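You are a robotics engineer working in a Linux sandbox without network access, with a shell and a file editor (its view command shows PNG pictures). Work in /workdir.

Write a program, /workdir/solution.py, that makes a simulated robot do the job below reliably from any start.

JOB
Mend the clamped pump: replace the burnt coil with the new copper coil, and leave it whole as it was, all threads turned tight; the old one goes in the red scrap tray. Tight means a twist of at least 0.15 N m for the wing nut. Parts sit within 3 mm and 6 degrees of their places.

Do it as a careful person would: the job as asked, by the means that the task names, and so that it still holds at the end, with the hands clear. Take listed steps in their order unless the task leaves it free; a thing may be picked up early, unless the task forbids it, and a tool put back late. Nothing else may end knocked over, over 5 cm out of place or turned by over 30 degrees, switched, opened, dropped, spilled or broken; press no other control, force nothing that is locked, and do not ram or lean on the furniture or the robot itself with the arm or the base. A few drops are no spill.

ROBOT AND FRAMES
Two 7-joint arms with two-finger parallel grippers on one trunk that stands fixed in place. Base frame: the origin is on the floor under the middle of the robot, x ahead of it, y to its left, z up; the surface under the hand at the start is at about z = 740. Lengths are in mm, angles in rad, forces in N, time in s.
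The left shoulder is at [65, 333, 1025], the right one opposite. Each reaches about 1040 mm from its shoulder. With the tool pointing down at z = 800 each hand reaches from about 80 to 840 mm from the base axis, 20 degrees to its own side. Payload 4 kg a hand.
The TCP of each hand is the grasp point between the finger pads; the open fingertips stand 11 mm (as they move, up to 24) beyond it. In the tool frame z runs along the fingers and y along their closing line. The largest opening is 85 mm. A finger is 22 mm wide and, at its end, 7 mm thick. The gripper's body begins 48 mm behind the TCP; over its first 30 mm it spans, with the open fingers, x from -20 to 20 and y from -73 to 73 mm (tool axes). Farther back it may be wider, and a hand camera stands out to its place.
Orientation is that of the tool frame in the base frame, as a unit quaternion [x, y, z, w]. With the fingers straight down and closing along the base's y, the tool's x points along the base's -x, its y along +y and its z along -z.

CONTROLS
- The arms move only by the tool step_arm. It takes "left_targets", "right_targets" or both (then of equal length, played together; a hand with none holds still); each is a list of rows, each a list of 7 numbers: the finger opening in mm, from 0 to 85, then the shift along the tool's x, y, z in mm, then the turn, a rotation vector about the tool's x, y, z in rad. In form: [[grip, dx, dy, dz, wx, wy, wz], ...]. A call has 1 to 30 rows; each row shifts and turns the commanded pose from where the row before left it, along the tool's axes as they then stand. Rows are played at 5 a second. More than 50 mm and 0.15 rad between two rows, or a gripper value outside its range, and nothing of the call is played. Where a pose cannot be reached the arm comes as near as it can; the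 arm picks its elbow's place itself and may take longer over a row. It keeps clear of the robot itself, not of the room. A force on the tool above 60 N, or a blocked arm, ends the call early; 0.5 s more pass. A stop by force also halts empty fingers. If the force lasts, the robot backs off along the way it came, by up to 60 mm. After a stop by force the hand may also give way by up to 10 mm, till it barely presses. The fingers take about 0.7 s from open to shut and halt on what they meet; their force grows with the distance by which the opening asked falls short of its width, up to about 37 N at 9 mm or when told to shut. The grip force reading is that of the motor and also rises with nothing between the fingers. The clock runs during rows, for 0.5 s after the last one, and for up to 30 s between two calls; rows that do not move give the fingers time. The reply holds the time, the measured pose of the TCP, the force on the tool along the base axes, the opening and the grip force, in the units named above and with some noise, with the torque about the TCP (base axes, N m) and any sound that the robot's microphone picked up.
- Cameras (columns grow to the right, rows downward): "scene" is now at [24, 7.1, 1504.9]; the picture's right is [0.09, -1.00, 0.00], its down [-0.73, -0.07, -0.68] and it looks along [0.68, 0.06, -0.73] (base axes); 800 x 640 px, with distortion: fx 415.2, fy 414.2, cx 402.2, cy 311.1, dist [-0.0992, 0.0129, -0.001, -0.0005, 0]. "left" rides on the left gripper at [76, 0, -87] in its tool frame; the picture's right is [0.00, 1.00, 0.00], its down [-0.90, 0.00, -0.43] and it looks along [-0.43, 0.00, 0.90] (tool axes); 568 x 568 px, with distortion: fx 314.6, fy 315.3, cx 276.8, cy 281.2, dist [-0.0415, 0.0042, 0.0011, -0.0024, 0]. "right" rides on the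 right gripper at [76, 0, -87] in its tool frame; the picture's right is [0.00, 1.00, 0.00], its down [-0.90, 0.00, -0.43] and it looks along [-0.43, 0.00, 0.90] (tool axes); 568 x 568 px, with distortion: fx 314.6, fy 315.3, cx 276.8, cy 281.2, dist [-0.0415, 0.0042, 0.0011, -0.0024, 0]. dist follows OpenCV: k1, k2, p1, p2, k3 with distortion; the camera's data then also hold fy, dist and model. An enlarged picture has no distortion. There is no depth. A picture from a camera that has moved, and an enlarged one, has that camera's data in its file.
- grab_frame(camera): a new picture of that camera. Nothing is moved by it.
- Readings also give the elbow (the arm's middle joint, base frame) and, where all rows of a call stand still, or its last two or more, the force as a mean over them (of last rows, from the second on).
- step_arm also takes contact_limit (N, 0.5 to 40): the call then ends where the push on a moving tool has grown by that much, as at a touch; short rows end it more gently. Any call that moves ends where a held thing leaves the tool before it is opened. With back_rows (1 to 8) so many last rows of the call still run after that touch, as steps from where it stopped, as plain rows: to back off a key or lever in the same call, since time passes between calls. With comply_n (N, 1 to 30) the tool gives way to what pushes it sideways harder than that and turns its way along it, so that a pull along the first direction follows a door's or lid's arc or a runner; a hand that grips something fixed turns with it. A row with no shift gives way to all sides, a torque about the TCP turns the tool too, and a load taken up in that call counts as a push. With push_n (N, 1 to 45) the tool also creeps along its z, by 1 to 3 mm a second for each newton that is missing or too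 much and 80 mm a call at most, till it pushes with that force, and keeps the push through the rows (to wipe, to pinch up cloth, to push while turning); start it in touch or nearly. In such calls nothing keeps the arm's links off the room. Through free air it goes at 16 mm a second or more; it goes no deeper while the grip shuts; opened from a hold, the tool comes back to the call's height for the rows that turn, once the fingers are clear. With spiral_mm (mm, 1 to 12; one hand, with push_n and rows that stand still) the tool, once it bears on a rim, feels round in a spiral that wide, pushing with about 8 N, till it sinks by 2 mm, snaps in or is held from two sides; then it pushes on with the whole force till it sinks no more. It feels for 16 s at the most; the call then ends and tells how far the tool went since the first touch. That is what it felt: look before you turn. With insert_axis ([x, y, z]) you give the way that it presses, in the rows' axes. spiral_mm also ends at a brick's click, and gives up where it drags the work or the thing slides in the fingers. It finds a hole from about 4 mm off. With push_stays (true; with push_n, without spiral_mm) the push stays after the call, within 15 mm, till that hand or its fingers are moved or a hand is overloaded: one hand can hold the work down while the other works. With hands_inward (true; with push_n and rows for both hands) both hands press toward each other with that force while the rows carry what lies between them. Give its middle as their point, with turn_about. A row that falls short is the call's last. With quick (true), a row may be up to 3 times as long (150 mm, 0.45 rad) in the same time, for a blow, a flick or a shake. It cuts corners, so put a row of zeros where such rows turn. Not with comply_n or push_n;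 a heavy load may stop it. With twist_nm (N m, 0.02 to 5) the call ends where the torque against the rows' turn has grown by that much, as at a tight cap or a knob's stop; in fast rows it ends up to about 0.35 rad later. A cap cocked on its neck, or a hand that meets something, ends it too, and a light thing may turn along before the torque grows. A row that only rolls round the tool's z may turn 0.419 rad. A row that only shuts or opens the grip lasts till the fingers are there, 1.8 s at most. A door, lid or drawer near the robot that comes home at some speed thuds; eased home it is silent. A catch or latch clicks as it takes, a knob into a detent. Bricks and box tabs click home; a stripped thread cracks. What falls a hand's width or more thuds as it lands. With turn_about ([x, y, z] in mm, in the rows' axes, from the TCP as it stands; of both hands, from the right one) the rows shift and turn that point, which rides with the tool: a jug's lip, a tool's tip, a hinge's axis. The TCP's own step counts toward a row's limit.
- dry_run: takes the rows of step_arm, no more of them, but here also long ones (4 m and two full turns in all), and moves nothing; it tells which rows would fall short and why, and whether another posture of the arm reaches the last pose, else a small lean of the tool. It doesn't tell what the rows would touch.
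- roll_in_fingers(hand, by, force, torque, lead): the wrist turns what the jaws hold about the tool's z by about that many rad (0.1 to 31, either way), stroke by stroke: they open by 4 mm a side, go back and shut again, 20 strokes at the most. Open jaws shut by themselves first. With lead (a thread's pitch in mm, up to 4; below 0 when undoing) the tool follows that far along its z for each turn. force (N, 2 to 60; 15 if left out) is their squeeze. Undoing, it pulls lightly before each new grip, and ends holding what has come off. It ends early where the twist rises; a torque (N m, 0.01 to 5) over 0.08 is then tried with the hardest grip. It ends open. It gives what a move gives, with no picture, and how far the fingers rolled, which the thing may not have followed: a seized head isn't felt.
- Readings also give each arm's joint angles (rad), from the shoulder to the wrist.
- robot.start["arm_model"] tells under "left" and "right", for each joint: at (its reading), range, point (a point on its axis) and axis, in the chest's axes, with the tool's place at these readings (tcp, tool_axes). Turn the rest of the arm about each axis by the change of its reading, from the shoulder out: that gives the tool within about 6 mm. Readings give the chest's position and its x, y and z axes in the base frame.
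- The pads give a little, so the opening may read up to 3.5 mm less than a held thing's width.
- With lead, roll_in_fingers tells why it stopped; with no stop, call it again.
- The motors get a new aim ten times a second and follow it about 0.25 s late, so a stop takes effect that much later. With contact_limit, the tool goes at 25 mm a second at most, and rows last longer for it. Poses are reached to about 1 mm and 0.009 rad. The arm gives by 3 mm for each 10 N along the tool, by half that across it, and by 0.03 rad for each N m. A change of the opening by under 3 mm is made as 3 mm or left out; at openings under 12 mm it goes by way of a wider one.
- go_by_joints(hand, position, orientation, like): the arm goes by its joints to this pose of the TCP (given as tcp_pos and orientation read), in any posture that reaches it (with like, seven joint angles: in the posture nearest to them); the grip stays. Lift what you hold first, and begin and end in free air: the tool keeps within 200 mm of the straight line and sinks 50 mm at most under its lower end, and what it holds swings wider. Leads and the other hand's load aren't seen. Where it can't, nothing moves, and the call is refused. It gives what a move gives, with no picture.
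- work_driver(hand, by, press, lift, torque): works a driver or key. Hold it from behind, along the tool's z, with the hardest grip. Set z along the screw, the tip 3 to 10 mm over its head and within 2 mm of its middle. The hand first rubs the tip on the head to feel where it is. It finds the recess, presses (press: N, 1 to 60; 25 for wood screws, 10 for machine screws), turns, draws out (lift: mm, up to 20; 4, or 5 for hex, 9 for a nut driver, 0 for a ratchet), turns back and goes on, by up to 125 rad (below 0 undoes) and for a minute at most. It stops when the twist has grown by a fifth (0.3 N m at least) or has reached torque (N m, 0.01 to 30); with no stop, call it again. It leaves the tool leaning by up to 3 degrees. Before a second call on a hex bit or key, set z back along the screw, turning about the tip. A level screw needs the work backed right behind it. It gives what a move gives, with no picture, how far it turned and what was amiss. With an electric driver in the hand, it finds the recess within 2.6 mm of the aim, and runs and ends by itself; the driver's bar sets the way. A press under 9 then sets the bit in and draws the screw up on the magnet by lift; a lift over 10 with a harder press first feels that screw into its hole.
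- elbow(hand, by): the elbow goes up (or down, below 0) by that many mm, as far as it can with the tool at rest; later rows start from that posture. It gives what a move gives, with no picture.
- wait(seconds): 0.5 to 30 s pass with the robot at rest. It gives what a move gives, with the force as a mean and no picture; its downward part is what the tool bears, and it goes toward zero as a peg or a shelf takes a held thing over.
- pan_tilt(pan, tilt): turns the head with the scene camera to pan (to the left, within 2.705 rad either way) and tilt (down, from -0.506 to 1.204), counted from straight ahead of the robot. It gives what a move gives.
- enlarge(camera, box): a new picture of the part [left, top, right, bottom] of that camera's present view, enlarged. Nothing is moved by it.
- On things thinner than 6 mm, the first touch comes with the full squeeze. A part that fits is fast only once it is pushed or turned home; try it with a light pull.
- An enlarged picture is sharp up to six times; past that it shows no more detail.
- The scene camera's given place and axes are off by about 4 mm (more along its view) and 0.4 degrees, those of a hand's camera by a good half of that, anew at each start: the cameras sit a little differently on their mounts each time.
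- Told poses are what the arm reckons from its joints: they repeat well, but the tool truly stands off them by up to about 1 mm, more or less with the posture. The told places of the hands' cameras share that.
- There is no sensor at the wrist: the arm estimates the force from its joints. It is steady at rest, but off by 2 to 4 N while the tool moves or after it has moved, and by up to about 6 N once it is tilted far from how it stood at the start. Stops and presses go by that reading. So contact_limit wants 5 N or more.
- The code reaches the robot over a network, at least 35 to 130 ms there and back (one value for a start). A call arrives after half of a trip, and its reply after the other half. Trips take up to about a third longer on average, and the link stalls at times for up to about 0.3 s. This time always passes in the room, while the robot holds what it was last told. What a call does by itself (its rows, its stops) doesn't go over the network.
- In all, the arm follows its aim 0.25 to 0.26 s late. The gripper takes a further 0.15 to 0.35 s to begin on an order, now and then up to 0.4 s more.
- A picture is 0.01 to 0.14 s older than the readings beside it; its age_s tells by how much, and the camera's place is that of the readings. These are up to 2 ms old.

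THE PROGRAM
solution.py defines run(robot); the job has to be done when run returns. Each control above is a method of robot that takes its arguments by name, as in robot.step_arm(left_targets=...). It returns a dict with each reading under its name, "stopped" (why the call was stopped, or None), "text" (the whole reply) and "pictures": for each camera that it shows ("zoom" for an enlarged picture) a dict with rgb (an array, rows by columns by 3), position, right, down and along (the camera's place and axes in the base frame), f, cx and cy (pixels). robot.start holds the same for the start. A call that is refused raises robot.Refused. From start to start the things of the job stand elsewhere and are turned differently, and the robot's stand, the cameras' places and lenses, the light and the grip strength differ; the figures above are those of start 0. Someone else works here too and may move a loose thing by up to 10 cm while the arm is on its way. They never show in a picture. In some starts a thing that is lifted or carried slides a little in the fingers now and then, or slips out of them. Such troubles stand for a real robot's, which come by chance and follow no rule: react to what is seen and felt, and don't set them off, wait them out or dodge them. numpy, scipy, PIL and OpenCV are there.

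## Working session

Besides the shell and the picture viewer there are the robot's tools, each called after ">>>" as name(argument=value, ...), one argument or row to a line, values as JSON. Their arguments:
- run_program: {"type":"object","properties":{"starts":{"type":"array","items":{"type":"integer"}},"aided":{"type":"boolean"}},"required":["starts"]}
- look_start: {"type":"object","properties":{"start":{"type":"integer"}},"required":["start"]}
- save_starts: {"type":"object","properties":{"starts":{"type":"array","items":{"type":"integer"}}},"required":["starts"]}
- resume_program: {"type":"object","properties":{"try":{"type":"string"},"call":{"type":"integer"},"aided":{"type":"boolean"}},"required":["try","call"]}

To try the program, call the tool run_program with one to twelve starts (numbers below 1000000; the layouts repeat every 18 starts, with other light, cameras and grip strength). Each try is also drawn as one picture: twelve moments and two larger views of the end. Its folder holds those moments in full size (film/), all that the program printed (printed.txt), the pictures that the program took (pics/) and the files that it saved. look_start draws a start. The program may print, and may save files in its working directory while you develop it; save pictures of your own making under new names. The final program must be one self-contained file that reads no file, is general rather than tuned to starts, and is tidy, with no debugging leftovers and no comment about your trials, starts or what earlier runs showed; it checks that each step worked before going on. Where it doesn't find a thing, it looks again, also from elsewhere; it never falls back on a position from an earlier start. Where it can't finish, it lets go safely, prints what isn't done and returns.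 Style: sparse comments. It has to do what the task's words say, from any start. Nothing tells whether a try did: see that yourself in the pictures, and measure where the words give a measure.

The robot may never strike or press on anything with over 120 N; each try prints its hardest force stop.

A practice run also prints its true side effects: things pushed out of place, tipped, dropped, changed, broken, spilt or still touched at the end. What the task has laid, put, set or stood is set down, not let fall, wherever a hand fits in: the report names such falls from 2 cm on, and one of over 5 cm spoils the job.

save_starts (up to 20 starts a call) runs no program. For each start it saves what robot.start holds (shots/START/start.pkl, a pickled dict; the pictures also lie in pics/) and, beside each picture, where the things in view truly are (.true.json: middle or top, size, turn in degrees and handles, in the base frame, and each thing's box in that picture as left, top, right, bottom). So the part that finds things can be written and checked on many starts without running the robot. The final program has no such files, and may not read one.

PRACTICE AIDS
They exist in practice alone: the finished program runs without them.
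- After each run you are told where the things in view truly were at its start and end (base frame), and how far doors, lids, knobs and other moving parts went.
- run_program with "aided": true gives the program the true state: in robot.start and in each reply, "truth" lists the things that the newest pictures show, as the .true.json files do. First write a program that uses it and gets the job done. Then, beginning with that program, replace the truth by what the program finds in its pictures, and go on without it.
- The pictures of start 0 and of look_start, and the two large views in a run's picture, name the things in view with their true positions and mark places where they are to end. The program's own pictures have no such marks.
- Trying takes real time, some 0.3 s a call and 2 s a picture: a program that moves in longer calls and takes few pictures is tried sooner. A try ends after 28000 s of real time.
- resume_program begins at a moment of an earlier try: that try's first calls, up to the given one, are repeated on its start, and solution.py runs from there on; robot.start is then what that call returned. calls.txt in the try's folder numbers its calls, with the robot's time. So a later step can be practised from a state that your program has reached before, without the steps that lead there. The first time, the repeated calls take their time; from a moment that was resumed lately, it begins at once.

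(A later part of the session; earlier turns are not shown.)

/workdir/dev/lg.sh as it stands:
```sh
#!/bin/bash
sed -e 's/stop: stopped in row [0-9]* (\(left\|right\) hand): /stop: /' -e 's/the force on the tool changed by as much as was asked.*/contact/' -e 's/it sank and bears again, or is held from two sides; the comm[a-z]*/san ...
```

>>> run_program(
  starts=[19,20,22,23,25,26,30,34],
  aided=true,
)

```text
start 19: the program ran to its end; ended at 748 s after 451 calls; force stops 0; side effects: pump nut is still touched; burnt coil was dropped, not set down; picture: runs/020_start19/film.png
truly, at the start (base frame, mm): copper coil middle [668.0, 221.0, 783.0], turned -90.0 degrees; new copper coil middle [742.0, 215.0, 759.0], turned -90.0 degrees; terminal bridge middle [668.0, 200.0, 807.0], turned -90.0 degrees; rotor housing middle [668.0, 200.0, 833.0], turned -90.0 degrees; seal ring middle [668.0, 200.0, 848.0], turned -90.0 degrees; volute cover middle [654.0, 200.0, 875.0], turned -90.0 degrees; wing nut middle [668.0, 253.0, 867.0], turned -90.0 degrees; wing nut middle [668.0, 147.0, 867.0], turned -90.0 degrees; burnt coil middle [668.0, 179.0, 783.0], turned -90.0 degrees; red scrap tray top [621.0, -23.0, 744.0], turned 93.0 degrees; thumb nut middle [576.0, 573.0, 759.0], turned -90.0 degrees; rotor middle [688.0, 510.0, 824.0], turned -90.0 degrees; thumb nut middle [576.0, 623.0, 759.0], turned -90.0 degrees; red scrap tray middle [621.0, -23.0, 757.0], turned 93.0 degrees; spinner cap middle [631.0, 615.0, 763.0], turned -90.0 degrees; link plug middle [688.0, 565.0, 766.0], turned -90.0 degrees
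truly, at the end (base frame, mm): copper coil middle [668.0, 221.0, 783.0], turned -90.0 degrees; new copper coil middle [499.0, 177.0, 757.0], turned -170.0 degrees; terminal bridge middle [554.0, 158.0, 744.0], turned 47.0 degrees; rotor housing middle [534.0, 367.0, 760.0], turned -90.0 degrees; pump impeller middle [534.0, 367.0, 767.0], turned -90.0 degrees; seal ring middle [534.0, 367.0, 775.0], turned -90.0 degrees; volute cover middle [450.0, 74.0, 763.0], turned -90.0 degrees; wing nut middle [484.0, 259.0, 749.0], turned -90.0 degrees; burnt coil middle [624.0, -23.0, 763.0], turned -147.0 degrees; red scrap tray top [621.0, -23.0, 744.0], turned 93.0 degrees; thumb nut middle [576.0, 573.0, 759.0], turned -90.0 degrees
.........................................................................................................................................................................................................................................................................................................................................................................................................................................................................................................................................................................................................................................................................................................................................................................................................................................................................................................................................................................................................................................................................................................................................................................................................................................................................................................................................................................................................................................................................................................................................................................................................................................................................................................................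..........................................................................................................................................................................................................................................................................................................................................................................................................................................................................................................................................................................................................................................................................................................................................................................................................................................................................

start 20: the program ran to its end; ended at 1228 s after 613 calls; force stops 0; side effects: none; picture: runs/020_start20/film.png
truly, at the start (base frame, mm): copper coil middle [668.0, 121.0, 783.0], turned -90.0 degrees; new copper coil middle [479.0, 10.0, 759.0], turned 64.0 degrees; terminal bridge middle [668.0, 100.0, 807.0], turned -90.0 degrees; rotor housing middle [668.0, 100.0, 833.0], turned -90.0 degrees; seal ring middle [668.0, 100.0, 848.0], turned -90.0 degrees; volute cover middle [654.0, 100.0, 875.0], turned -90.0 degrees; wing nut middle [668.0, 153.0, 867.0], turned -90.0 degrees; wing nut middle [668.0, 47.0, 867.0], turned -90.0 degrees; burnt coil middle [668.0, 79.0, 783.0], turned -90.0 degrees; red scrap tray top [728.0, -120.0, 744.0], turned -90.0 degrees
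truly, at the end (base frame, mm): copper coil middle [668.0, 121.0, 783.0], turned -90.0 degrees; new copper coil middle [729.0, -121.0, 763.0], turned -30.0 degrees; terminal bridge middle [668.0, 100.0, 834.0], turned -129.0 degrees; rotor housing middle [536.0, -120.0, 761.0], turned -90.0 degrees; pump impeller middle [529.0, -119.0, 764.0], turned -90.0 degrees; seal ring middle [518.0, -117.0, 766.0], turned -93.0 degrees; volute cover middle [515.0, 281.0, 763.0], turned -93.0 degrees; wing nut middle [385.0, 233.0, 746.0], turned -175.0 degrees; wing nut middle [488.0, 165.0, 749.0], turned 136.0 degrees; burnt coil middle [668.0, 79.0, 783.0], turned -90.0 degrees; red scrap tray top [728.0, -120.0, 744.0], turned -90.0 degrees; thumb nut middle [576.0, 523.0, 759.0], turned -90.0 degrees; thumb nut middle [576.0, 473.0, 759.0], turned -90.0 degrees; thumb nut middle [576.0, 573.0, 759.0], turned -90.0 degrees
.........................................................................................................................................................................................................................................................................................................................................................................................................................................................................................................................................................................................................................................................................................................................................................................................................................................................................................................................................................................................................................................................................................................................................................................................................................................................................................................................................................................................................................................................................................................................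..........................................................................................................................................................................................................................................................................................................................................................................................................................................................................................................................................................................................................................................................................................................................................................................................................................................................................................................................................................................................................................................................................

start 22: the program ran to its end; ended at 3007 s after 1324 calls; force stops 0; side effects: none; picture: runs/020_start22/film.png
truly, at the start (base frame, mm): copper coil middle [668.0, 121.0, 783.0], turned -90.0 degrees; new copper coil middle [571.0, 229.0, 759.0], turned 112.0 degrees; terminal bridge middle [668.0, 100.0, 807.0], turned -90.0 degrees; rotor housing middle [668.0, 100.0, 833.0], turned -90.0 degrees; seal ring middle [668.0, 100.0, 848.0], turned -90.0 degrees; volute cover middle [654.0, 100.0, 875.0], turned -90.0 degrees; wing nut middle [668.0, 153.0, 867.0], turned -90.0 degrees; wing nut middle [668.0, 47.0, 867.0], turned -90.0 degrees; burnt coil middle [668.0, 79.0, 783.0], turned -90.0 degrees; red scrap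 tray top [531.0, -41.0, 744.0], turned 48.0 degrees; red scrap tray middle [531.0, -41.0, 757.0], turned 48.0 degrees; shop towel middle [668.0, -327.0, 759.0], its own corners [[641.0, -294.0, 741.0], [611.0, -423.0, 743.0], [745.0, -373.0, 741.0], [655.0, -224.0, 741.0]], 18% lying open
truly, at the end (base frame, mm): copper coil middle [668.0, 121.0, 783.0], turned -90.0 degrees; new copper coil middle [571.0, 229.0, 759.0], turned 112.0 degrees; terminal bridge middle [668.0, 100.0, 807.0], turned -90.0 degrees; rotor housing middle [667.0, 100.0, 833.0], turned -90.0 degrees; pump impeller middle [668.0, 100.0, 840.0], turned -93.0 degrees; seal ring middle [670.0, 99.0, 850.0], turned -90.0 degrees; volute cover middle [429.0, 127.0, 763.0], turned -89.0 degrees; wing nut middle [565.0, 147.0, 749.0], turned -49.0 degrees; wing nut middle [600.0, 67.0, 746.0], turned 47.0 degrees; burnt coil middle [668.0, 79.0, 783.0], turned -90.0 degrees; red scrap tray top [531.0, -41.0, 744.0], turned 48.0 degrees; thumb nut middle [576.0, 523.0, 759.0], turned -90.0 degrees; thumb nut middle [576.0, 473.0, 759.0], turned -90.0 degrees; thumb nut middle [576.0, 573.0, 759.0], turned -90.0 degrees
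................................................................................................................................................................................................................................................................................................................................................................................................................................................................................................................................................................................................................................................................................................................................................................................................................................................................................................................................................................................................................................................................................................................................................................................................................................................................................................................................................................................................................................................................................................................................................................................................................................................................................................................................................................................................................................................................................................................................................................................................................................................................................................................................................................................................................................................................................................................................................................................................................................................................................................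...................................................................................................

start 23: the program ran to its end; ended at 1026 s after 612 calls; force stops 0; side effects: none; picture: runs/020_start23/film.png
truly, at the start (base frame, mm): copper coil middle [618.0, -29.0, 783.0], turned -90.0 degrees; new copper coil middle [515.0, 75.0, 759.0], turned 54.0 degrees; terminal bridge middle [618.0, -50.0, 807.0], turned -90.0 degrees; rotor housing middle [618.0, -50.0, 833.0], turned -90.0 degrees; seal ring middle [618.0, -50.0, 848.0], turned -90.0 degrees; volute cover middle [604.0, -50.0, 875.0], turned -90.0 degrees; wing nut middle [618.0, 3.0, 867.0], turned -90.0 degrees; wing nut middle [618.0, -103.0, 867.0], turned -90.0 degrees; burnt coil middle [618.0, -71.0, 783.0], turned -90.0 degrees; red scrap tray top [498.0, -80.0, 744.0], turned -104.0 degrees; thumb nut middle [526.0, 323.0, 759.0], turned -90.0 degrees; rotor middle [638.0, 260.0, 824.0], turned -90.0 degrees; thumb nut middle [526.0, 373.0, 759.0], turned -90.0 degrees; red scrap tray middle [498.0, -80.0, 757.0], turned -104.0 degrees
truly, at the end (base frame, mm): copper coil middle [618.0, -29.0, 783.0], turned -90.0 degrees; new copper coil middle [618.0, -71.0, 783.0], turned 90.0 degrees; terminal bridge middle [618.0, -51.0, 807.0], turned -90.0 degrees; rotor housing middle [618.0, -50.0, 833.0], turned -90.0 degrees; pump impeller middle [618.0, -50.0, 840.0], turned -86.0 degrees; seal ring middle [618.0, -50.0, 848.0], turned -91.0 degrees; volute cover middle [605.0, -50.0, 875.0], turned -90.0 degrees; wing nut middle [507.0, 33.0, 749.0], turned 63.0 degrees; wing nut middle [636.0, -170.0, 746.0], turned -166.0 degrees; burnt coil middle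 [496.0, -67.0, 763.0], turned -43.0 degrees; red scrap tray top [498.0, -61.0, 744.0], turned -104.0 degrees; thumb nut middle [526.0, 473.0, 759.0], turned -90.0 degrees; thumb nut middle [526.0, 423.0, 759.0], turned -90.0 degrees; thumb nut middle [526.0, 373.0, 759.0], turned -90.0 degrees
........................................................................................................................................................................................................................................................................................................................................................................................................................................................................................................................................................................................................................................................................................................................................................................................................................................................................................................................................................................................................................................................................................................................................................................................................................................................................................................................................................................................................................................................................................................................................................................................................................................................................................................................................................................................................................................................................................................................................................................................................................................................................................................................................................................................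...........................................................................................................................................................................................................................................................................................................................................................................................................

start 25: the program ran to its end; ended at 2855 s after 962 calls; force stops 0; side effects: none; picture: runs/020_start25/film.png
truly, at the start (base frame, mm): copper coil middle [618.0, 71.0, 783.0], turned -90.0 degrees; new copper coil middle [593.0, 218.0, 759.0], turned -4.0 degrees; terminal bridge middle [618.0, 50.0, 807.0], turned -90.0 degrees; rotor housing middle [618.0, 50.0, 833.0], turned -90.0 degrees; seal ring middle [618.0, 50.0, 848.0], turned -90.0 degrees; volute cover middle [604.0, 50.0, 875.0], turned -90.0 degrees; wing nut middle [618.0, 103.0, 867.0], turned -90.0 degrees; wing nut middle [618.0, -3.0, 867.0], turned -90.0 degrees; burnt coil middle [618.0, 29.0, 783.0], turned -90.0 degrees; red scrap tray top [611.0, -171.0, 744.0], turned -157.0 degrees; rotor middle [638.0, 360.0, 824.0], turned -90.0 degrees; thumb nut middle [526.0, 423.0, 759.0], turned -90.0 degrees
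truly, at the end (base frame, mm): copper coil middle [618.0, 71.0, 783.0], turned -90.0 degrees; new copper coil middle [618.0, 29.0, 783.0], turned 90.0 degrees; terminal bridge middle [618.0, 49.0, 807.0], turned -90.0 degrees; rotor housing middle [522.0, -100.0, 761.0], turned -130.0 degrees; pump impeller middle [527.0, -105.0, 764.0], turned -131.0 degrees; seal ring middle [520.0, 38.0, 744.0], turned -101.0 degrees; volute cover middle [449.0, 190.0, 763.0], turned -92.0 degrees; wing nut middle [430.0, 93.0, 749.0], turned -90.0 degrees; wing nut middle [433.0, 22.0, 749.0], turned 136.0 degrees; burnt coil middle [610.0, -168.0, 763.0], turned -37.0 degrees; red scrap tray top [611.0, -171.0, 744.0], turned -157.0 degrees; thumb nut middle [526.0, 523.0, 759.0], turned -90.0 degrees; thumb nut middle [526.0, 473.0, 759.0], turned -90.0 degrees; thumb nut middle [526.0, 573.0, 759.0], turned -90.0 degrees; thumb nut middle [526.0, 423.0, 759.0], turned -90.0 degrees; spinner cap middle [581.0, 465.0, 763.0], turned -90.0 degrees
................................................................................................................................................................................................................................................................................................................................................................................................................................................................................................................................................................................................................................................................................................................................................................................................................................................................................................................................................................................................................................................................................................................................................................................................................................................................................................................................................................................................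...................................................................................................................................................................................................................................................................................................................................................................................................................................................................................................................................................................................................................................................................................................................................................................................................................................................................................................................................................................................................................................................................................................................................................................................................

start 26: the program ran to its end; ended at 603 s after 316 calls; force stops 0; side effects: none; picture: runs/020_start26/film.png
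truly, at the start (base frame, mm): copper coil middle [618.0, 171.0, 783.0], turned -90.0 degrees; new copper coil middle [479.0, 5.0, 759.0], turned -59.0 degrees; terminal bridge middle [618.0, 150.0, 807.0], turned -90.0 degrees; rotor housing middle [618.0, 150.0, 833.0], turned -90.0 degrees; seal ring middle [618.0, 150.0, 848.0], turned -90.0 degrees; volute cover middle [604.0, 150.0, 875.0], turned -90.0 degrees; wing nut middle [618.0, 203.0, 867.0], turned -90.0 degrees; wing nut middle [618.0, 97.0, 867.0], turned -90.0 degrees; burnt coil middle [618.0, 129.0, 783.0], turned -90.0 degrees; red scrap tray top [678.0, -70.0, 744.0], turned -90.0 degrees; shop towel middle [618.0, -277.0, 759.0], its own corners [[591.0, -244.0, 741.0], [561.0, -373.0, 743.0], [695.0, -323.0, 741.0], [605.0, -174.0, 741.0]], 18% lying open; red scrap tray middle [678.0, -70.0, 757.0], turned -90.0 degrees
truly, at the end (base frame, mm): copper coil middle [618.0, 171.0, 783.0], turned -90.0 degrees; new copper coil middle [479.0, 5.0, 759.0], turned -59.0 degrees; terminal bridge middle [618.0, 150.0, 807.0], turned -90.0 degrees; rotor housing middle [410.0, 275.0, 760.0], turned -91.0 degrees; pump impeller middle [410.0, 276.0, 767.0], turned -90.0 degrees; seal ring middle [410.0, 275.0, 775.0], turned -91.0 degrees; volute cover middle [434.0, 201.0, 774.0], turned 147.0 degrees; wing nut middle [534.0, 240.0, 746.0], turned -120.0 degrees; wing nut middle [441.0, 164.0, 749.0], turned 135.0 degrees; burnt coil middle [618.0, 129.0, 783.0], turned -90.0 degrees; red scrap tray top [678.0, -70.0, 744.0], turned -90.0 degrees; thumb nut middle [526.0, 523.0, 759.0], turned -90.0 degrees; thumb nut middle [526.0, 573.0, 759.0], turned -90.0 degrees; thumb nut middle [526.0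, 623.0, 759.0], turned -90.0 degrees; thumb nut middle [526.0, 673.0, 759.0], turned -90.0 degrees; spinner cap middle [581.0, 565.0, 763.0], turned -90.0 degrees
............................................................................................................................................................................................................................................................................................................................................................................................................................................................................................................................................................................................................................................................................................................................................................................................................................................................................................................................................................................................................................................................................................................................................................................................................................................................................................................................................................................................................................................................................................................................................................................................................................................................................................................................................................................................................................................................................................................................................................................................................................................................................................................................................................................................................................................................................................................................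.......................................................................................................................................................................................................................................................................

start 30: the program ran to its end; ended at 1110 s after 658 calls; force stops 0; side effects: none; picture: runs/020_start30/film.png
truly, at the start (base frame, mm): copper coil middle [668.0, 21.0, 783.0], turned -90.0 degrees; new copper coil middle [518.0, 50.0, 759.0], turned 31.0 degrees; terminal bridge middle [668.0, 0.0, 807.0], turned -90.0 degrees; rotor housing middle [668.0, 0.0, 833.0], turned -90.0 degrees; seal ring middle [668.0, 0.0, 848.0], turned -90.0 degrees; volute cover middle [654.0, 0.0, 875.0], turned -90.0 degrees; wing nut middle [668.0, 53.0, 867.0], turned -90.0 degrees; wing nut middle [668.0, -53.0, 867.0], turned -90.0 degrees; burnt coil middle [668.0, -21.0, 783.0], turned -90.0 degrees; red scrap tray top [728.0, -220.0, 744.0], turned -90.0 degrees; rotor middle [688.0, 310.0, 824.0], turned -90.0 degrees
truly, at the end (base frame, mm): copper coil middle [668.0, 21.0, 783.0], turned -90.0 degrees; new copper coil middle [668.0, -22.0, 783.0], turned -90.0 degrees; terminal bridge middle [668.0, 0.0, 807.0], turned -91.0 degrees; rotor housing middle [668.0, -1.0, 833.0], turned -90.0 degrees; pump impeller middle [667.0, -1.0, 840.0], turned -90.0 degrees; seal ring middle [667.0, -1.0, 848.0], turned -91.0 degrees; volute cover middle [654.0, 0.0, 875.0], turned -90.0 degrees; wing nut middle [536.0, -168.0, 749.0], turned -90.0 degrees; wing nut middle [606.0, -154.0, 746.0], turned 50.0 degrees; burnt coil middle [728.0, -220.0, 763.0], turned 90.0 degrees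; red scrap tray top [728.0, -220.0, 744.0], turned -90.0 degrees; thumb nut middle [576.0, 523.0, 759.0], turned -90.0 degrees; thumb nut middle [576.0, 473.0, 759.0], turned -90.0 degrees
..................................................................................................................................................................................................................................................................................................................................................................................................................................................................................................................................................................................................................................................................................................................................................................................................................................................................................................................................................................................................................................................................................................................................................................................................................................................................................................................................................................................................................................................................................................................................................................................................................................................................................................................................................................................................................................................................................................................................................................................................................................................................................................................................................................................................................................................................................................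.................................................................................................................................................................................................................................................................................................

start 34: the program ran to its end; ended at 1103 s after 562 calls; force stops 0; side effects: none; picture: runs/020_start34/film.png
truly, at the start (base frame, mm): copper coil middle [718.0, 271.0, 783.0], turned -90.0 degrees; new copper coil middle [755.0, 398.0, 759.0], turned -29.0 degrees; terminal bridge middle [718.0, 250.0, 807.0], turned -90.0 degrees; rotor housing middle [718.0, 250.0, 833.0], turned -90.0 degrees; seal ring middle [718.0, 250.0, 848.0], turned -90.0 degrees; volute cover middle [704.0, 250.0, 875.0], turned -90.0 degrees; wing nut middle [718.0, 303.0, 867.0], turned -90.0 degrees; wing nut middle [718.0, 197.0, 867.0], turned -90.0 degrees; burnt coil middle [718.0, 229.0, 783.0], turned -90.0 degrees; red scrap tray top [726.0, 51.0, 744.0], turned -19.0 degrees
truly, at the end (base frame, mm): copper coil middle [718.0, 271.0, 783.0], turned -90.0 degrees; new copper coil middle [718.0, 229.0, 783.0], turned 90.0 degrees; terminal bridge middle [718.0, 251.0, 807.0], turned -91.0 degrees; rotor housing middle [718.0, 250.0, 833.0], turned -90.0 degrees; pump impeller middle [718.0, 250.0, 840.0], turned -90.0 degrees; seal ring middle [718.0, 250.0, 848.0], turned -90.0 degrees; volute cover middle [665.0, 373.0, 769.0], turned -90.0 degrees; wing nut middle [632.0, 265.0, 749.0], turned -46.0 degrees; wing nut middle [674.0, 203.0, 759.0], turned -62.0 degrees; burnt coil middle [727.0, 50.0, 763.0], turned -79.0 degrees; red scrap tray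 top [726.0, 51.0, 744.0], turned -19.0 degrees
................................................................................................................................................................................................................................................................................................................................................................................................................................................................................................................................................................................................................................................................................................................................................................................................................................................................................................................................................................................................................................................................................................................................................................................................................................................................................................................................................................................................................................................................................................................................................................................................................................................................................................................................................................................................................................................................................................................................................................................................................................................................................................................................................................................................................................................................................................................................................................................................................................................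...................................................................................................................................................
```

```bash
cd /workdir; for s in 19 20 22 23 25 26 30 34; do echo "== $s"; dev/lg.sh 020 start$s | grep 'DROP\|Stopped\|Trace\|Error' | sed -e 's/^ *\([0-9]*\) [0-9.]* DROP/\1/' -e 's/\.\([0-9]\)\?\( \|\]\)/\2/g' -e 's/Not done.*//' -e 's/wing nut/nut/'; done
```

```text
== 19
129 right nut from [-177 -11 54] rest [-176 -10 8] foot 0 tilt 0 went 1
230 left nut from [-184 58 188] rest [-185 58 8] foot 0 tilt 0 went 1
252 cover from [-213 -125 141] rest [-218 -126 22] foot 0 tilt 0 went 9
316 burnt coil from [ -51 -231 157] rest [ -52 -231 22] foot 4 tilt 0 went 1
341 burnt coil from [ -50 -230 48] rest [ -52 -231 22] foot 4 tilt 0 went 2
373 burnt coil from [ -47 -224 90] rest [ -47 -221 22] foot 4 tilt 0 went 3
424 new coil from [ 74 16 111 ] rest [112 12 16] foot 0 tilt 90 went 38
444 new coil from [-139 26 168] rest [-169 -23 16] foot 0 tilt 90 went 42
Stopped: no hand can get at the new coil 
== 20
221 left nut from [ -5 55 188] rest [-283 133 4] foot -5 tilt 120 went 288
263 cover from [-131 175 157] rest [-153 181 21] foot 0 tilt 0 went 10
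285 rotor housing from [-119 -221 83] rest [-131 -219 19] foot -26 tilt 57 went 12
306 terminal bridge from [ -0 -1 115] rest [-0 0 92] foot 90 tilt 0 went 2
Stopped: the new coil is nowhere to be seen 
== 22
120 right nut from [-61 -26 188] rest [-67 -33 5] foot -5 tilt 120 went 9
217 left nut from [-103 46 188 ] rest [-102 46 8] foot 0 tilt 0 went 1
258 rotor housing from [-0 0 86] rest [-0 -0 92] foot 73 tilt 0 went 1
Stopped: the burnt coil could not be brought to its place 
== 23
227 left nut from [-111 84 188] rest [-110 83 8] foot 0 tilt 0 went 2
268 rotor housing from [-119 -118 156] rest [-148 -119 20] foot -26 tilt 57 went 29
289 terminal bridge from [-159 -207 156] rest [-161 -210 3] foot 0 tilt 0 went 3
309 burnt coil from [ -0 -22 52] rest [ -0 -21 42] foot 24 tilt 0 went 1
376 terminal bridge from [-161 -210 42] rest [-164 -210 3] foot 0 tilt 0 went 4
462 rotor housing from [-153 -151 157] rest [-156 -149 19] foot 0 tilt 0 went 3
486 rotor housing from [-157 -149 110] rest [-156 -149 19] foot 0 tilt 0 went 1
554 right nut from [ 0 -53 178] rest [ -34 -117 5] foot -5 tilt 120 went 73
604 right nut from [ 51 -92 125] rest [ 17 -120 5] foot -5 tilt 120 went 48
Stopped: no hand can get at the right nut 
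== 25
239 cover from [-151 145 157] rest [-169 139 23] foot 0 tilt 0 went 7
324 new coil from [-25 168 42] rest [-24 168 19] foot 0 tilt 0 went 0
385 rotor housing from [-203 -143 134] rest [-205 -143 20] foot 0 tilt 0 went 2
403 rotor housing from [-19 -12 156] rest [-160 -34 21] foot -26 tilt 57 went 143
555 rotor housing from [-126 -88 156 ] rest [ -94 -150 21] foot -26 tilt 57 went 70
Stopped: the rotor housing could not be brought to its place 
== 26
116 right nut from [ -0 -53 164] rest [ -0 -54 133] foot 124 tilt 0 went 1
254 left nut from [-47 62 188] rest [-78 80 6] foot -5 tilt 120 went 36
280 cover from [-39 23 157] rest [-194 45 34] foot -37 tilt 120 went 143
Stopped: no hand can get at the terminal bridge 
== 30
131 right nut from [-162 -97 158] rest [-162 -97 8] foot 0 tilt 0 went 0
274 cover from [-182 187 157] rest [-220 189 21] foot 0 tilt 0 went 23
340 burnt coil from [ 0 -22 156 ] rest [ -0 -20 41] foot 24 tilt 0 went 2
362 burnt coil from [ 0 -22 155] rest [ -0 -20 41] foot 24 tilt 0 went 2
383 burnt coil from [ -0 -21 87] rest [ -0 -20 41] foot 24 tilt 0 went 1
454 terminal bridge from [-53 159 156] rest [-49 162 2] foot 0 tilt 0 went 5
494 rotor housing from [-263 -36 20] rest [-255 -37 18] foot 0 tilt 0 went 8
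540 rotor housing from [-263 -35 134] rest [-265 -35 18] foot 0 tilt 0 went 1
559 rotor housing from [-243 -32 156] rest [-245 -31 18] foot 0 tilt 0 went 2
627 right nut from [ 0 -53 167] rest [ -59 -148 4] foot -5 tilt 120 went 112
Stopped: no hand can get at the right nut 
== 34
118 right nut from [ -0 -52 187] rest [ -0 -51 132] foot 124 tilt 0 went 1
159 right nut from [-44 -46 188] rest [-44 -45 18] foot 10 tilt 0 went 1
266 left nut from [-86 14 188 ] rest [-86 15 8] foot 0 tilt 0 went 2
289 cover from [-110 94 157] rest [-63 118 29] foot 0 tilt 6 went 66
329 rotor housing from [-213 -1 68] rest [-213 0 19] foot 0 tilt 0 went 2
351 terminal bridge from [-90 73 156] rest [-104 74 3] foot 0 tilt 0 went 14
424 terminal bridge from [-64 46 156] rest [-98 59 3] foot 0 tilt 0 went 37
441 terminal bridge from [-98 57 65] rest [-99 62 3] foot 0 tilt 0 went 5
497 rotor housing from [-213 -0 157 ] rest [-212 0 19] foot 0 tilt 0 went 2
516 rotor housing from [-117 -0 156] rest [-117 0 19] foot 0 tilt 0 went 1
Stopped: no hand can get at the cover 
```

```bash
cd /workdir && f() { dev/lg.sh 020 start$1 | grep -v 'turn_nut\|comes_off\|refit_pump\|^\.\.\.\|stop: contact' | grep -v 'match .* 0\.[0-3][0-9] ' | awk -v a=$2 -v b=$3 '($1>=a && $1<=b && $1+0>0) {p=1} ($1+0>b) {p=0} p' | sed -e 's/np.float64//' -e 's/^ *\([0-9]*\) [0-9.]* /\1 /' | cut -c1-150; }; declare -f f > dev/f.sh; sed -i 's/lg.sh 020/lg.sh $R/' dev/f.sh; R=020; source dev/f.sh; f 19 424 451; echo; f 20 285 345 | head -40; echo; f 22 258 300 | head -30
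```

```text
424 DROP new coil from [ 74.1 16.2 111. ] rest [112.1 12.4 16.6] foot 0 tilt 90 went 38
Trying again: the new coil slipped out of the fingers.
425 search new coil
429 match COIL 0.89 (tint 0.79) [781.4 231.1 757. ] y2.8 l90.1
429 search new coil -> bench [781.4 231.1 757. ] y-177.2 l90.1 TRUE [781.0, 212.0] foot 740.0 y182.0 t90
429 plan new coil -> 27 128 ('left', 'w', 38, 'tool', ([ 0. , -0.2, -1. ]), ([ 0. , -1. , 0.2]))
429 take left new coil
434 match COIL 0.87 (tint 0.92) [781.2 231.6 757.2] y-177.6 l89.8
434 look left new coil -> True [781.2 231.6 757.2] y-177.6 l89.8 TRUE [781.0, 212.0] foot 740.0 y182.0 t90
437 shut_on left new coil -> 38.0 [782. 215.8 770.1] j [ 0.1 1.3 0.2 0.4 -0.5 1.4 1.6] TRUE [782.0, 212.0] foot 740.0 y73.0 t90
438 set_down left bench
442 stop: ['heard: thud, thud'] 
442 TRUE SLIDE new coil [-89.9 -20.9 138. ] tilt 90 foot 740.0
444 DROP new coil from [-139.8 26.1 168.2] rest [-169.8 -23.3 16.6] foot 0 tilt 90 went 42
Trying again: the new coil slipped out of the fingers.
445 search new coil
449 match COIL 0.82 (tint 0.82) [481.6 173.5 757.1] y99.8 l89.9
449 search new coil -> bench [481.6 173.5 757.1] y-80.2 l89.9 TRUE [499.0, 177.0] foot 740.0 y-80.0 t90
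449 plan new coil -> 27 128 None
Stopped: no hand can get at the new coil. Not done: fit the new coil; fit the terminal bridge; fit the rotor housing; fit the cover; fit the right win
451 END

285 DROP rotor housing from [-119.9 -221.5 83.9] rest [-131.5 -219. 19.9] foot -26 tilt 57 went 12
Trying again: the rotor housing slipped out of the fingers.
286 search rotor housing
291 match HOUSING 0.57 (tint 0.97) [ 552.1 -123.8 751.5] y6.5 l56.5
293 match HOUSING 0.48 (tint 0.91) [ 181. -231.1 787.2] y167.0 l142.7
294 match HOUSING 0.68 (tint 0.95) [616.9 77.4 775.4] y162.5 l83.1
294 search rotor housing -> bench [616.9 77.4 775.4] y-17.5 l83.1 TRUE [536.0, -120.0] foot 714.0 y0.0 t57
294 deliver terminal bridge bench
294 plan terminal bridge -> 2 128 ('left', 'w', 34, 'tool', ([ 0., 0., -1.]), ([-0., -1., 0.]))
294 take left terminal bridge
298 match BRIDGE 0.86 (tint 0.99) [667.8 99. 803.5] y-0.0 l0.0
298 look left terminal bridge -> True [667.8 99. 803.5] y-0.0 l0.0 TRUE [668.0, 100.0] foot 802.0 y0.0 t0
302 shut_on left terminal bridge -> 34.0 [667.9 99. 829. ] j [ 0.3 1. -0.3 0.9 0.3 1.2 1.1] TRUE [668.0, 100.0] foot 802.0 y0.0 t0
304 TRUE SLIDE terminal bridge [-0.9 0.1 25. ] tilt 0 foot 830.0
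306 DROP terminal bridge from [ -0. -1. 115.7] rest [-0. 0.5 92.9] foot 90 tilt 0 went 2
Trying again: the terminal bridge slipped out of the fingers.
307 search terminal bridge
308 hunt_on_pump left terminal bridge
318 match BRIDGE 0.43 (tint 0.92) [685.7 163.2 759.8] y90.0 l22.3

258 DROP rotor housing from [-0.2 0.6 86.8] rest [-0.3 -0.7 92.5] foot 73 tilt 0 went 1
259 set_down left bench
260 stop: the held thing left the tool; the commanded pose is now the 
260 TRUE SLIDE rotor housing [-0.6 -0.1 70.2] tilt 0 foot 813.0
Trying again: the rotor housing slipped out of the fingers.
260 search rotor housing
261 hunt_on_pump left rotor housing
264 match HOUSING 0.49 (tint 0.91) [666.2 101. 813.3] y0.2 l1.4
269 match HOUSING 0.49 (tint 0.51) [749.1 82.7 767.4] y15.1 l87.9
271 match HOUSING 0.47 (tint 0.52) [821.6 112.7 771.9] y12.6 l97.7
280 match HOUSING 0.54 (tint 0.57) [260. 292.6 747.5] y16.5 l46.2
281 match HOUSING 0.81 (tint 0.65) [849.1 560.2 748.9] y174.8 l49.6
281 search rotor housing -> bench [849.1 560.2 748.9] y-5.2 l49.6 TRUE [667.0, 100.0] foot 813.0 y0.0 t0
281 deliver terminal bridge bench
281 plan terminal bridge -> 2 128 ('left', 'w', 34, 'tool', ([ 0., 0., -1.]), ([ 0., -1., 0.]))
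281 take left terminal bridge
286 look left terminal bridge -> False [667.5 100.8 802.5] y0.1 l0.0 TRUE [668.0, 100.0] foot 802.0 y0.0 t0
286 search terminal bridge
287 hunt_on_pump left terminal bridge
```

```bash
cd /workdir; wc -l src/*; cat src/1_shapes.py
```

```text
  261 src/1_shapes.py
  292 src/2_vision.py
  146 src/3_arm.py
  801 src/4_job.py
 1500 total
"""Replace the burnt coil of the clamped pump.

Things are found by fitting wire models of them to enlarged camera pictures.
Poses are 4x4 matrices in mm; a part's origin is the middle of its underside.
"""
import contextlib
import copy
import functools
import itertools
import operator

import cv2
import numpy as np
from scipy.spatial.transform import Rotation

PI = np.pi
X, Y, Z = np.eye(3)
inv = np.linalg.inv
norm = np.linalg.norm
rank = operator.itemgetter(0)


# ---------------------------------------------------------------- geometry

def unit(v):
    return v / np.maximum(norm(v, axis=-1, keepdims=True), 1e-9)


def wrap(angle):
    return (angle + PI) % (2 * PI) - PI


def turn(vector):
    return Rotation.from_rotvec(vector).as_matrix()


def rotvec(matrix):
    return Rotation.from_matrix(matrix[:3, :3]).as_rotvec()


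def frame(point=(0, 0, 0), axes=np.eye(3)):
    pose = np.eye(4)
    pose[:3, :3], pose[:3, 3] = axes, point
    return pose


def apply(pose, points):
    return np.asarray(points, float) @ pose[:3, :3].T + pose[:3, 3]


def raised(pose, height):
    return frame(Z * height) @ pose


def nudged(pose, shift, spin, centre):
    """The pose turned about a point, then shifted, both in base axes."""
    return frame(centre + shift, turn(spin)) @ frame(-centre) @ pose


def spun(pose, angle, axis=Z):
    return nudged(pose, 0, axis * angle, pose[:3, 3])


def apart(a, b):
    """The level distance of two poses."""
    return norm(a[:2, 3] - b[:2, 3])


def angle_about(axis, a, b):
    return np.arctan2(axis @ np.cross(a, b), a @ b)


def downward(yaw, pitch=0.0):
    """Tool axes with the fingers down; at no yaw they close along y."""
    return turn(Z * yaw) @ turn(Y * pitch) @ np.diag([-1.0, 1.0, -1.0])


def heading(pose):
    return np.arctan2(pose[1, 0] - pose[0, 1], pose[0, 0] + pose[1, 1])


def lean(pose):
    return np.arccos(np.clip(pose[2, 2], -1, 1))


def slant(tool):
    """How far a tool is tipped about its closing line; its camera is on top where that is above zero."""
    return np.arctan2(tool[2, 0], -tool[2, 2])


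def fan(reach, step):
    """Values to both sides of zero, the smallest first."""
    ticks = np.arange(-np.ceil(reach / step), np.ceil(reach / step) + 1) * step
    return ticks[np.argsort(np.abs(ticks))]


def grid(reach, step, u=X, v=Y):
    ticks = fan(reach, step)
    a, b = (m.ravel() for m in np.meshgrid(ticks, ticks))
    keep = np.hypot(a, b) <= reach + step / 2
    return np.outer(a[keep], u) + np.outer(b[keep], v)


# ------------------------------------------------------------------ shapes

class Prism:
    """A convex outline drawn out along z; a hole has rims but no body."""

    def __init__(self, outline, z0, z1, tint=None, hole=False):
        a = np.array(outline, float)
        if np.sum(a[:, 0] * np.roll(a[:, 1], -1) - a[:, 1] * np.roll(a[:, 0], -1)) < 0:
            a = a[::-1]
        b, count = np.roll(a, -1, 0), len(a)
        side = unit(np.c_[b[:, 1] - a[:, 1], a[:, 0] - b[:, 0], np.zeros(count)])
        up = np.tile(Z, (count, 1))
        a0, b0, a1, b1 = (np.c_[q, np.full(count, z)] for z in (z0, z1) for q in (a, b))
        self.tint, self.hole = tint, hole
        self.normals = np.r_[side, [Z, -Z]]
        self.offsets = np.r_[np.sum(side * a0, 1), z1, -z0]
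        # An edge is its two ends and the normals of its two faces.
        if hole:
            edges = [(a1, b1, up, up), (a0, b0, -up, -up)]
        else:
            edges = [(a1, b1, side, up), (a0, b0, side, -up), (a0, a1, side, np.roll(side, 1, 0))]
        self.edges = np.concatenate(edges, 1)

    def at(self, pose):
        other = copy.copy(self)
        other.normals = self.normals @ pose[:3, :3].T
        other.offsets = self.offsets + other.normals @ pose[:3, 3]
        other.edges = self.edges @ pose[:3, :3].T
        other.edges[:2] += pose[:3, 3]
        return other


def box(x, y, half_x, half_y, z0, z1, tint=None, hole=False, corner=0):
    arc = np.linspace(0, PI / 2, 5 if corner else 1)
    outline = [(x + sx * (half_x - corner + corner * np.cos(t)), y + sy * (half_y - corner + corner * np.sin(t)))
               for sx, sy in ((1, 1), (-1, 1), (-1, -1), (1, -1)) for t in arc[::sx * sy]]
    return Prism(outline, z0, z1, tint, hole)


def disc(x, y, radius, z0, z1, tint=None, hole=False, sides=None):
    sides = sides or (16 if radius < 5 else 24 if radius < 12 else 40)
    t = np.arange(sides) * 2 * PI / sides
    radius *= 1 + (PI / sides) ** 2 / 3
    return Prism(np.c_[x + radius * np.cos(t), y + radius * np.sin(t)], z0, z1, tint, hole)


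class Shape:
    """Prisms that form one rigid thing, with points along their edges."""

    def __init__(self, prisms, spacing=1.5):
        self.prisms = prisms
        self.solids = [p for p in prisms if not p.hole]
        a, b, first, second = np.concatenate([p.edges for p in prisms], 1)
        counts = np.maximum(1, np.round(norm(b - a, axis=1) / spacing)).astype(int)
        i = np.repeat(np.arange(len(a)), counts)
        t = np.concatenate([(np.arange(c) + 0.5) / c for c in counts])[:, None]
        points = a[i] + t * (b - a)[i]
        buried = sum(((points @ s.normals.T - s.offsets).max(1) < -0.3) for s in self.solids) > 0
        order = np.random.default_rng(0).permutation(np.flatnonzero(~buried))
        i = i[order]
        self.points, self.tangents = points[order], unit(b - a)[i]
        self.faces = first[i], second[i]
        bend = np.sum(first[i] * second[i], 1)
        self.rounded = (bend > 0.9) & (bend < 0.9999)
        self.middle = (a.min(0) + a.max(0)) / 2
        self.radius = norm(a - self.middle, axis=1).max()

    def entry(self, origins, rays, slack=0.2):
        """For each solid, at which multiple of its ray each line enters it."""
        found = []
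        for solid in self.solids:
            rate = rays @ solid.normals.T
            rate[np.abs(rate) < 1e-9] = 1e-9
            t = (solid.offsets - slack - origins @ solid.normals.T) / rate
            near = np.where(rate < 0, t, 0).max(1).clip(0)
            found.append(np.where(near < np.where(rate > 0, t, np.inf).min(1), near, np.inf))
        return np.array(found)

    def hides(self, points, eye):
        return self.entry(points, eye - points).min(0) < 1

    def facing(self, eye, most):
        """Indices of the edge points that show from a place."""
        first, second = (np.sum((eye - self.points) * n, 1) > 0 for n in self.faces)
        i = np.flatnonzero(np.where(self.rounded, first != second, first | second))[:most]
        return i[~self.hides(self.points[i], eye)]

    def gap(self, points):
        """Roughly, the least distance of the points from the body."""
        return min((points @ s.normals.T - s.offsets).max(1).min() for s in self.solids)


def joined(members):
    return Shape([p.at(pose) for shape, pose in members for p in shape.prisms], 2.0)


BOTH = (-1, 1)
ACROSS_X = frame(axes=np.c_[Y, Z, X])
ACROSS_Y = frame(axes=np.c_[X, Z, -Y])
STUD_Y, STUD_TOP, LEG_Y, PLATE = 53.0, 127.0, 21.0, 9.5

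STAND = Shape(
    [box(0, 0, 54.8, 84.8, 0, PLATE, 'blue'), box(0, 0, 25.9, 62.4, PLATE, 23.5), box(0, 0, 16.8, 2, 23.5, 62)]
    + [disc(46 * s, 76 * t, 4.45, PLATE, 12.6, sides=6) for s in BOTH for t in BOTH]
    + [p for s in BOTH for p in (disc(0, STUD_Y * s, 6.35, 23.5, 96), disc(0, STUD_Y * s, 2.85, 96, 126.6),
                                 box(0, LEG_Y * s, 8.85, 6.75, 23.5, 89.7))], 2.0)


def coil_shape(flange, wire):
    return Shape([box(0, 0, 19, 17, 0, 1.8, flange), box(0, 0, 19, 17, 36.2, 38, flange),
                  box(0, 0, 17.5, 15.6, 1.8, 36.2, wire, corner=6), box(0, 0, 9.4, 7.45, 0, 38, hole=True)], 1.0)


COIL, BURNT_COIL = coil_shape('pale', 'red'), coil_shape('dark', 'dark')
BRIDGE = Shape(
    [box(0, 0, 16.95, 37.9, 0, 8.9, 'blue')]
    + [p for s in BOTH for p in (box(0, LEG_Y * s, 9.7, 7.8, 0, 8.9, hole=True), box(0, 27 * s, 23, 3, 4.2, 4.8))], 1.0)
HOUSING = Shape(
    [disc(0, 0, 13.2, 0, 23.5, 'dark'), disc(0, 0, 27.8, 23.5, 31.3, 'dark'), box(0, 0, 6.9, 47, 23.5, 30.7, 'dark'),
     disc(0, 0, 26.45, 31.3, 39), disc(0, 0, 21.15, 31.3, 39, hole=True), disc(0, 0, 5.8, 38, 52.2, 'pale')]
    + [p for s in BOTH for p in (disc(0, STUD_Y * s, 8.9, 23.5, 39, 'dark'),
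                                 disc(0, STUD_Y * s, 3.35, 23.5, 39, hole=True))])
COVER = Shape(
    [disc(0, 0, 28, 0, 21.8, 'pale'), disc(0, 0, 13.9, 21.8, 46, 'pale'), disc(0, 0, 15.2, 39.5, 41.5, 'pale'),
     disc(0, 0, 10.8, 0, 46, hole=True), box(0, 0, 7, 48, 0, 5.7, 'pale'),
     disc(0, 10.7, 8.5, -56, -20, 'pale').at(ACROSS_X)]
    + [p for s in BOTH for p in (disc(0, STUD_Y * s, 9, 0, 5.7, 'pale'), disc(0, STUD_Y * s, 3.4, 0, 5.7, hole=True))])
NUT = Shape(
    [disc(0, 0, 6.7, 0, 9, 'pale'), disc(0, 0, 3.3, 0, 9, hole=True)]
    + [Prism([(5.1 * s, 2.5), (14 * s, 7.6), (15.15 * s, 18), (9.3 * s, 18), (5.1 * s, 9)], -1.5, 1.5).at(ACROSS_Y)
       for s in BOTH], 0.6)
TRAY_FLOOR = 4.0
TRAY = Shape([box(0, 0, 65, 50, 2, 34.3, 'red', corner=8), box(0, 0, 62.4, 47.4, 2, 34.3, hole=True, corner=6)], 2.5)
TRAY_WALLS = Shape([box(0, 0, 65, 50, 0, TRAY_FLOOR)]
                   + [p for s in BOTH for p in (box(63 * s, 0, 2, 50, 0, 35), box(0, 48 * s, 65, 2, 0, 35))], 5.0)


def fingertip(opening):
    """How far the fingertips stand beyond the TCP; they swing out as they shut."""
    return np.sqrt(57.5 ** 2 - (opening / 2 - 5.7) ** 2) - 33


@functools.lru_cache(None)
def hand_shape(opening, whole=True):
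    """The gripper in the tool frame; whole, with its camera and the wrist."""
    tip, half = fingertip(opening), opening / 2
    prisms = [box(0, 0, 20, 37, -100, -48 if whole else -58)]
    if whole:
        prisms += [disc(0, 0, 42, -140, -78, sides=16), disc(0, 0, 48, -300, -140, sides=16),
                   box(80, 0, 22, 20, -120, -76), box(50, 0, 25, 48, -185, -140)]
    for s in BOTH:
        finger = [(half + 7, tip - 8), (half + 12, tip - 12), (half + 18, tip - 40), (half + 31, tip - 55),
                  (half + 31, tip - 68), (half + 1, tip - 55), (half + 1, tip - 37)]
        link = [(half + 1, tip - 42), (half + 12, tip - 42), (half + 31, -80), (7, -80)]
        prisms += [box(0, s * (half + 3.5), 11, 3.5, tip - 37.5, tip),
                   Prism(np.array(finger) * [s, 1], -13.5, 13.5).at(ACROSS_X),
                   Prism(np.array(link) * [s, 1], -20, 20).at(ACROSS_X)]
    return Shape(prisms, 5.0)
```

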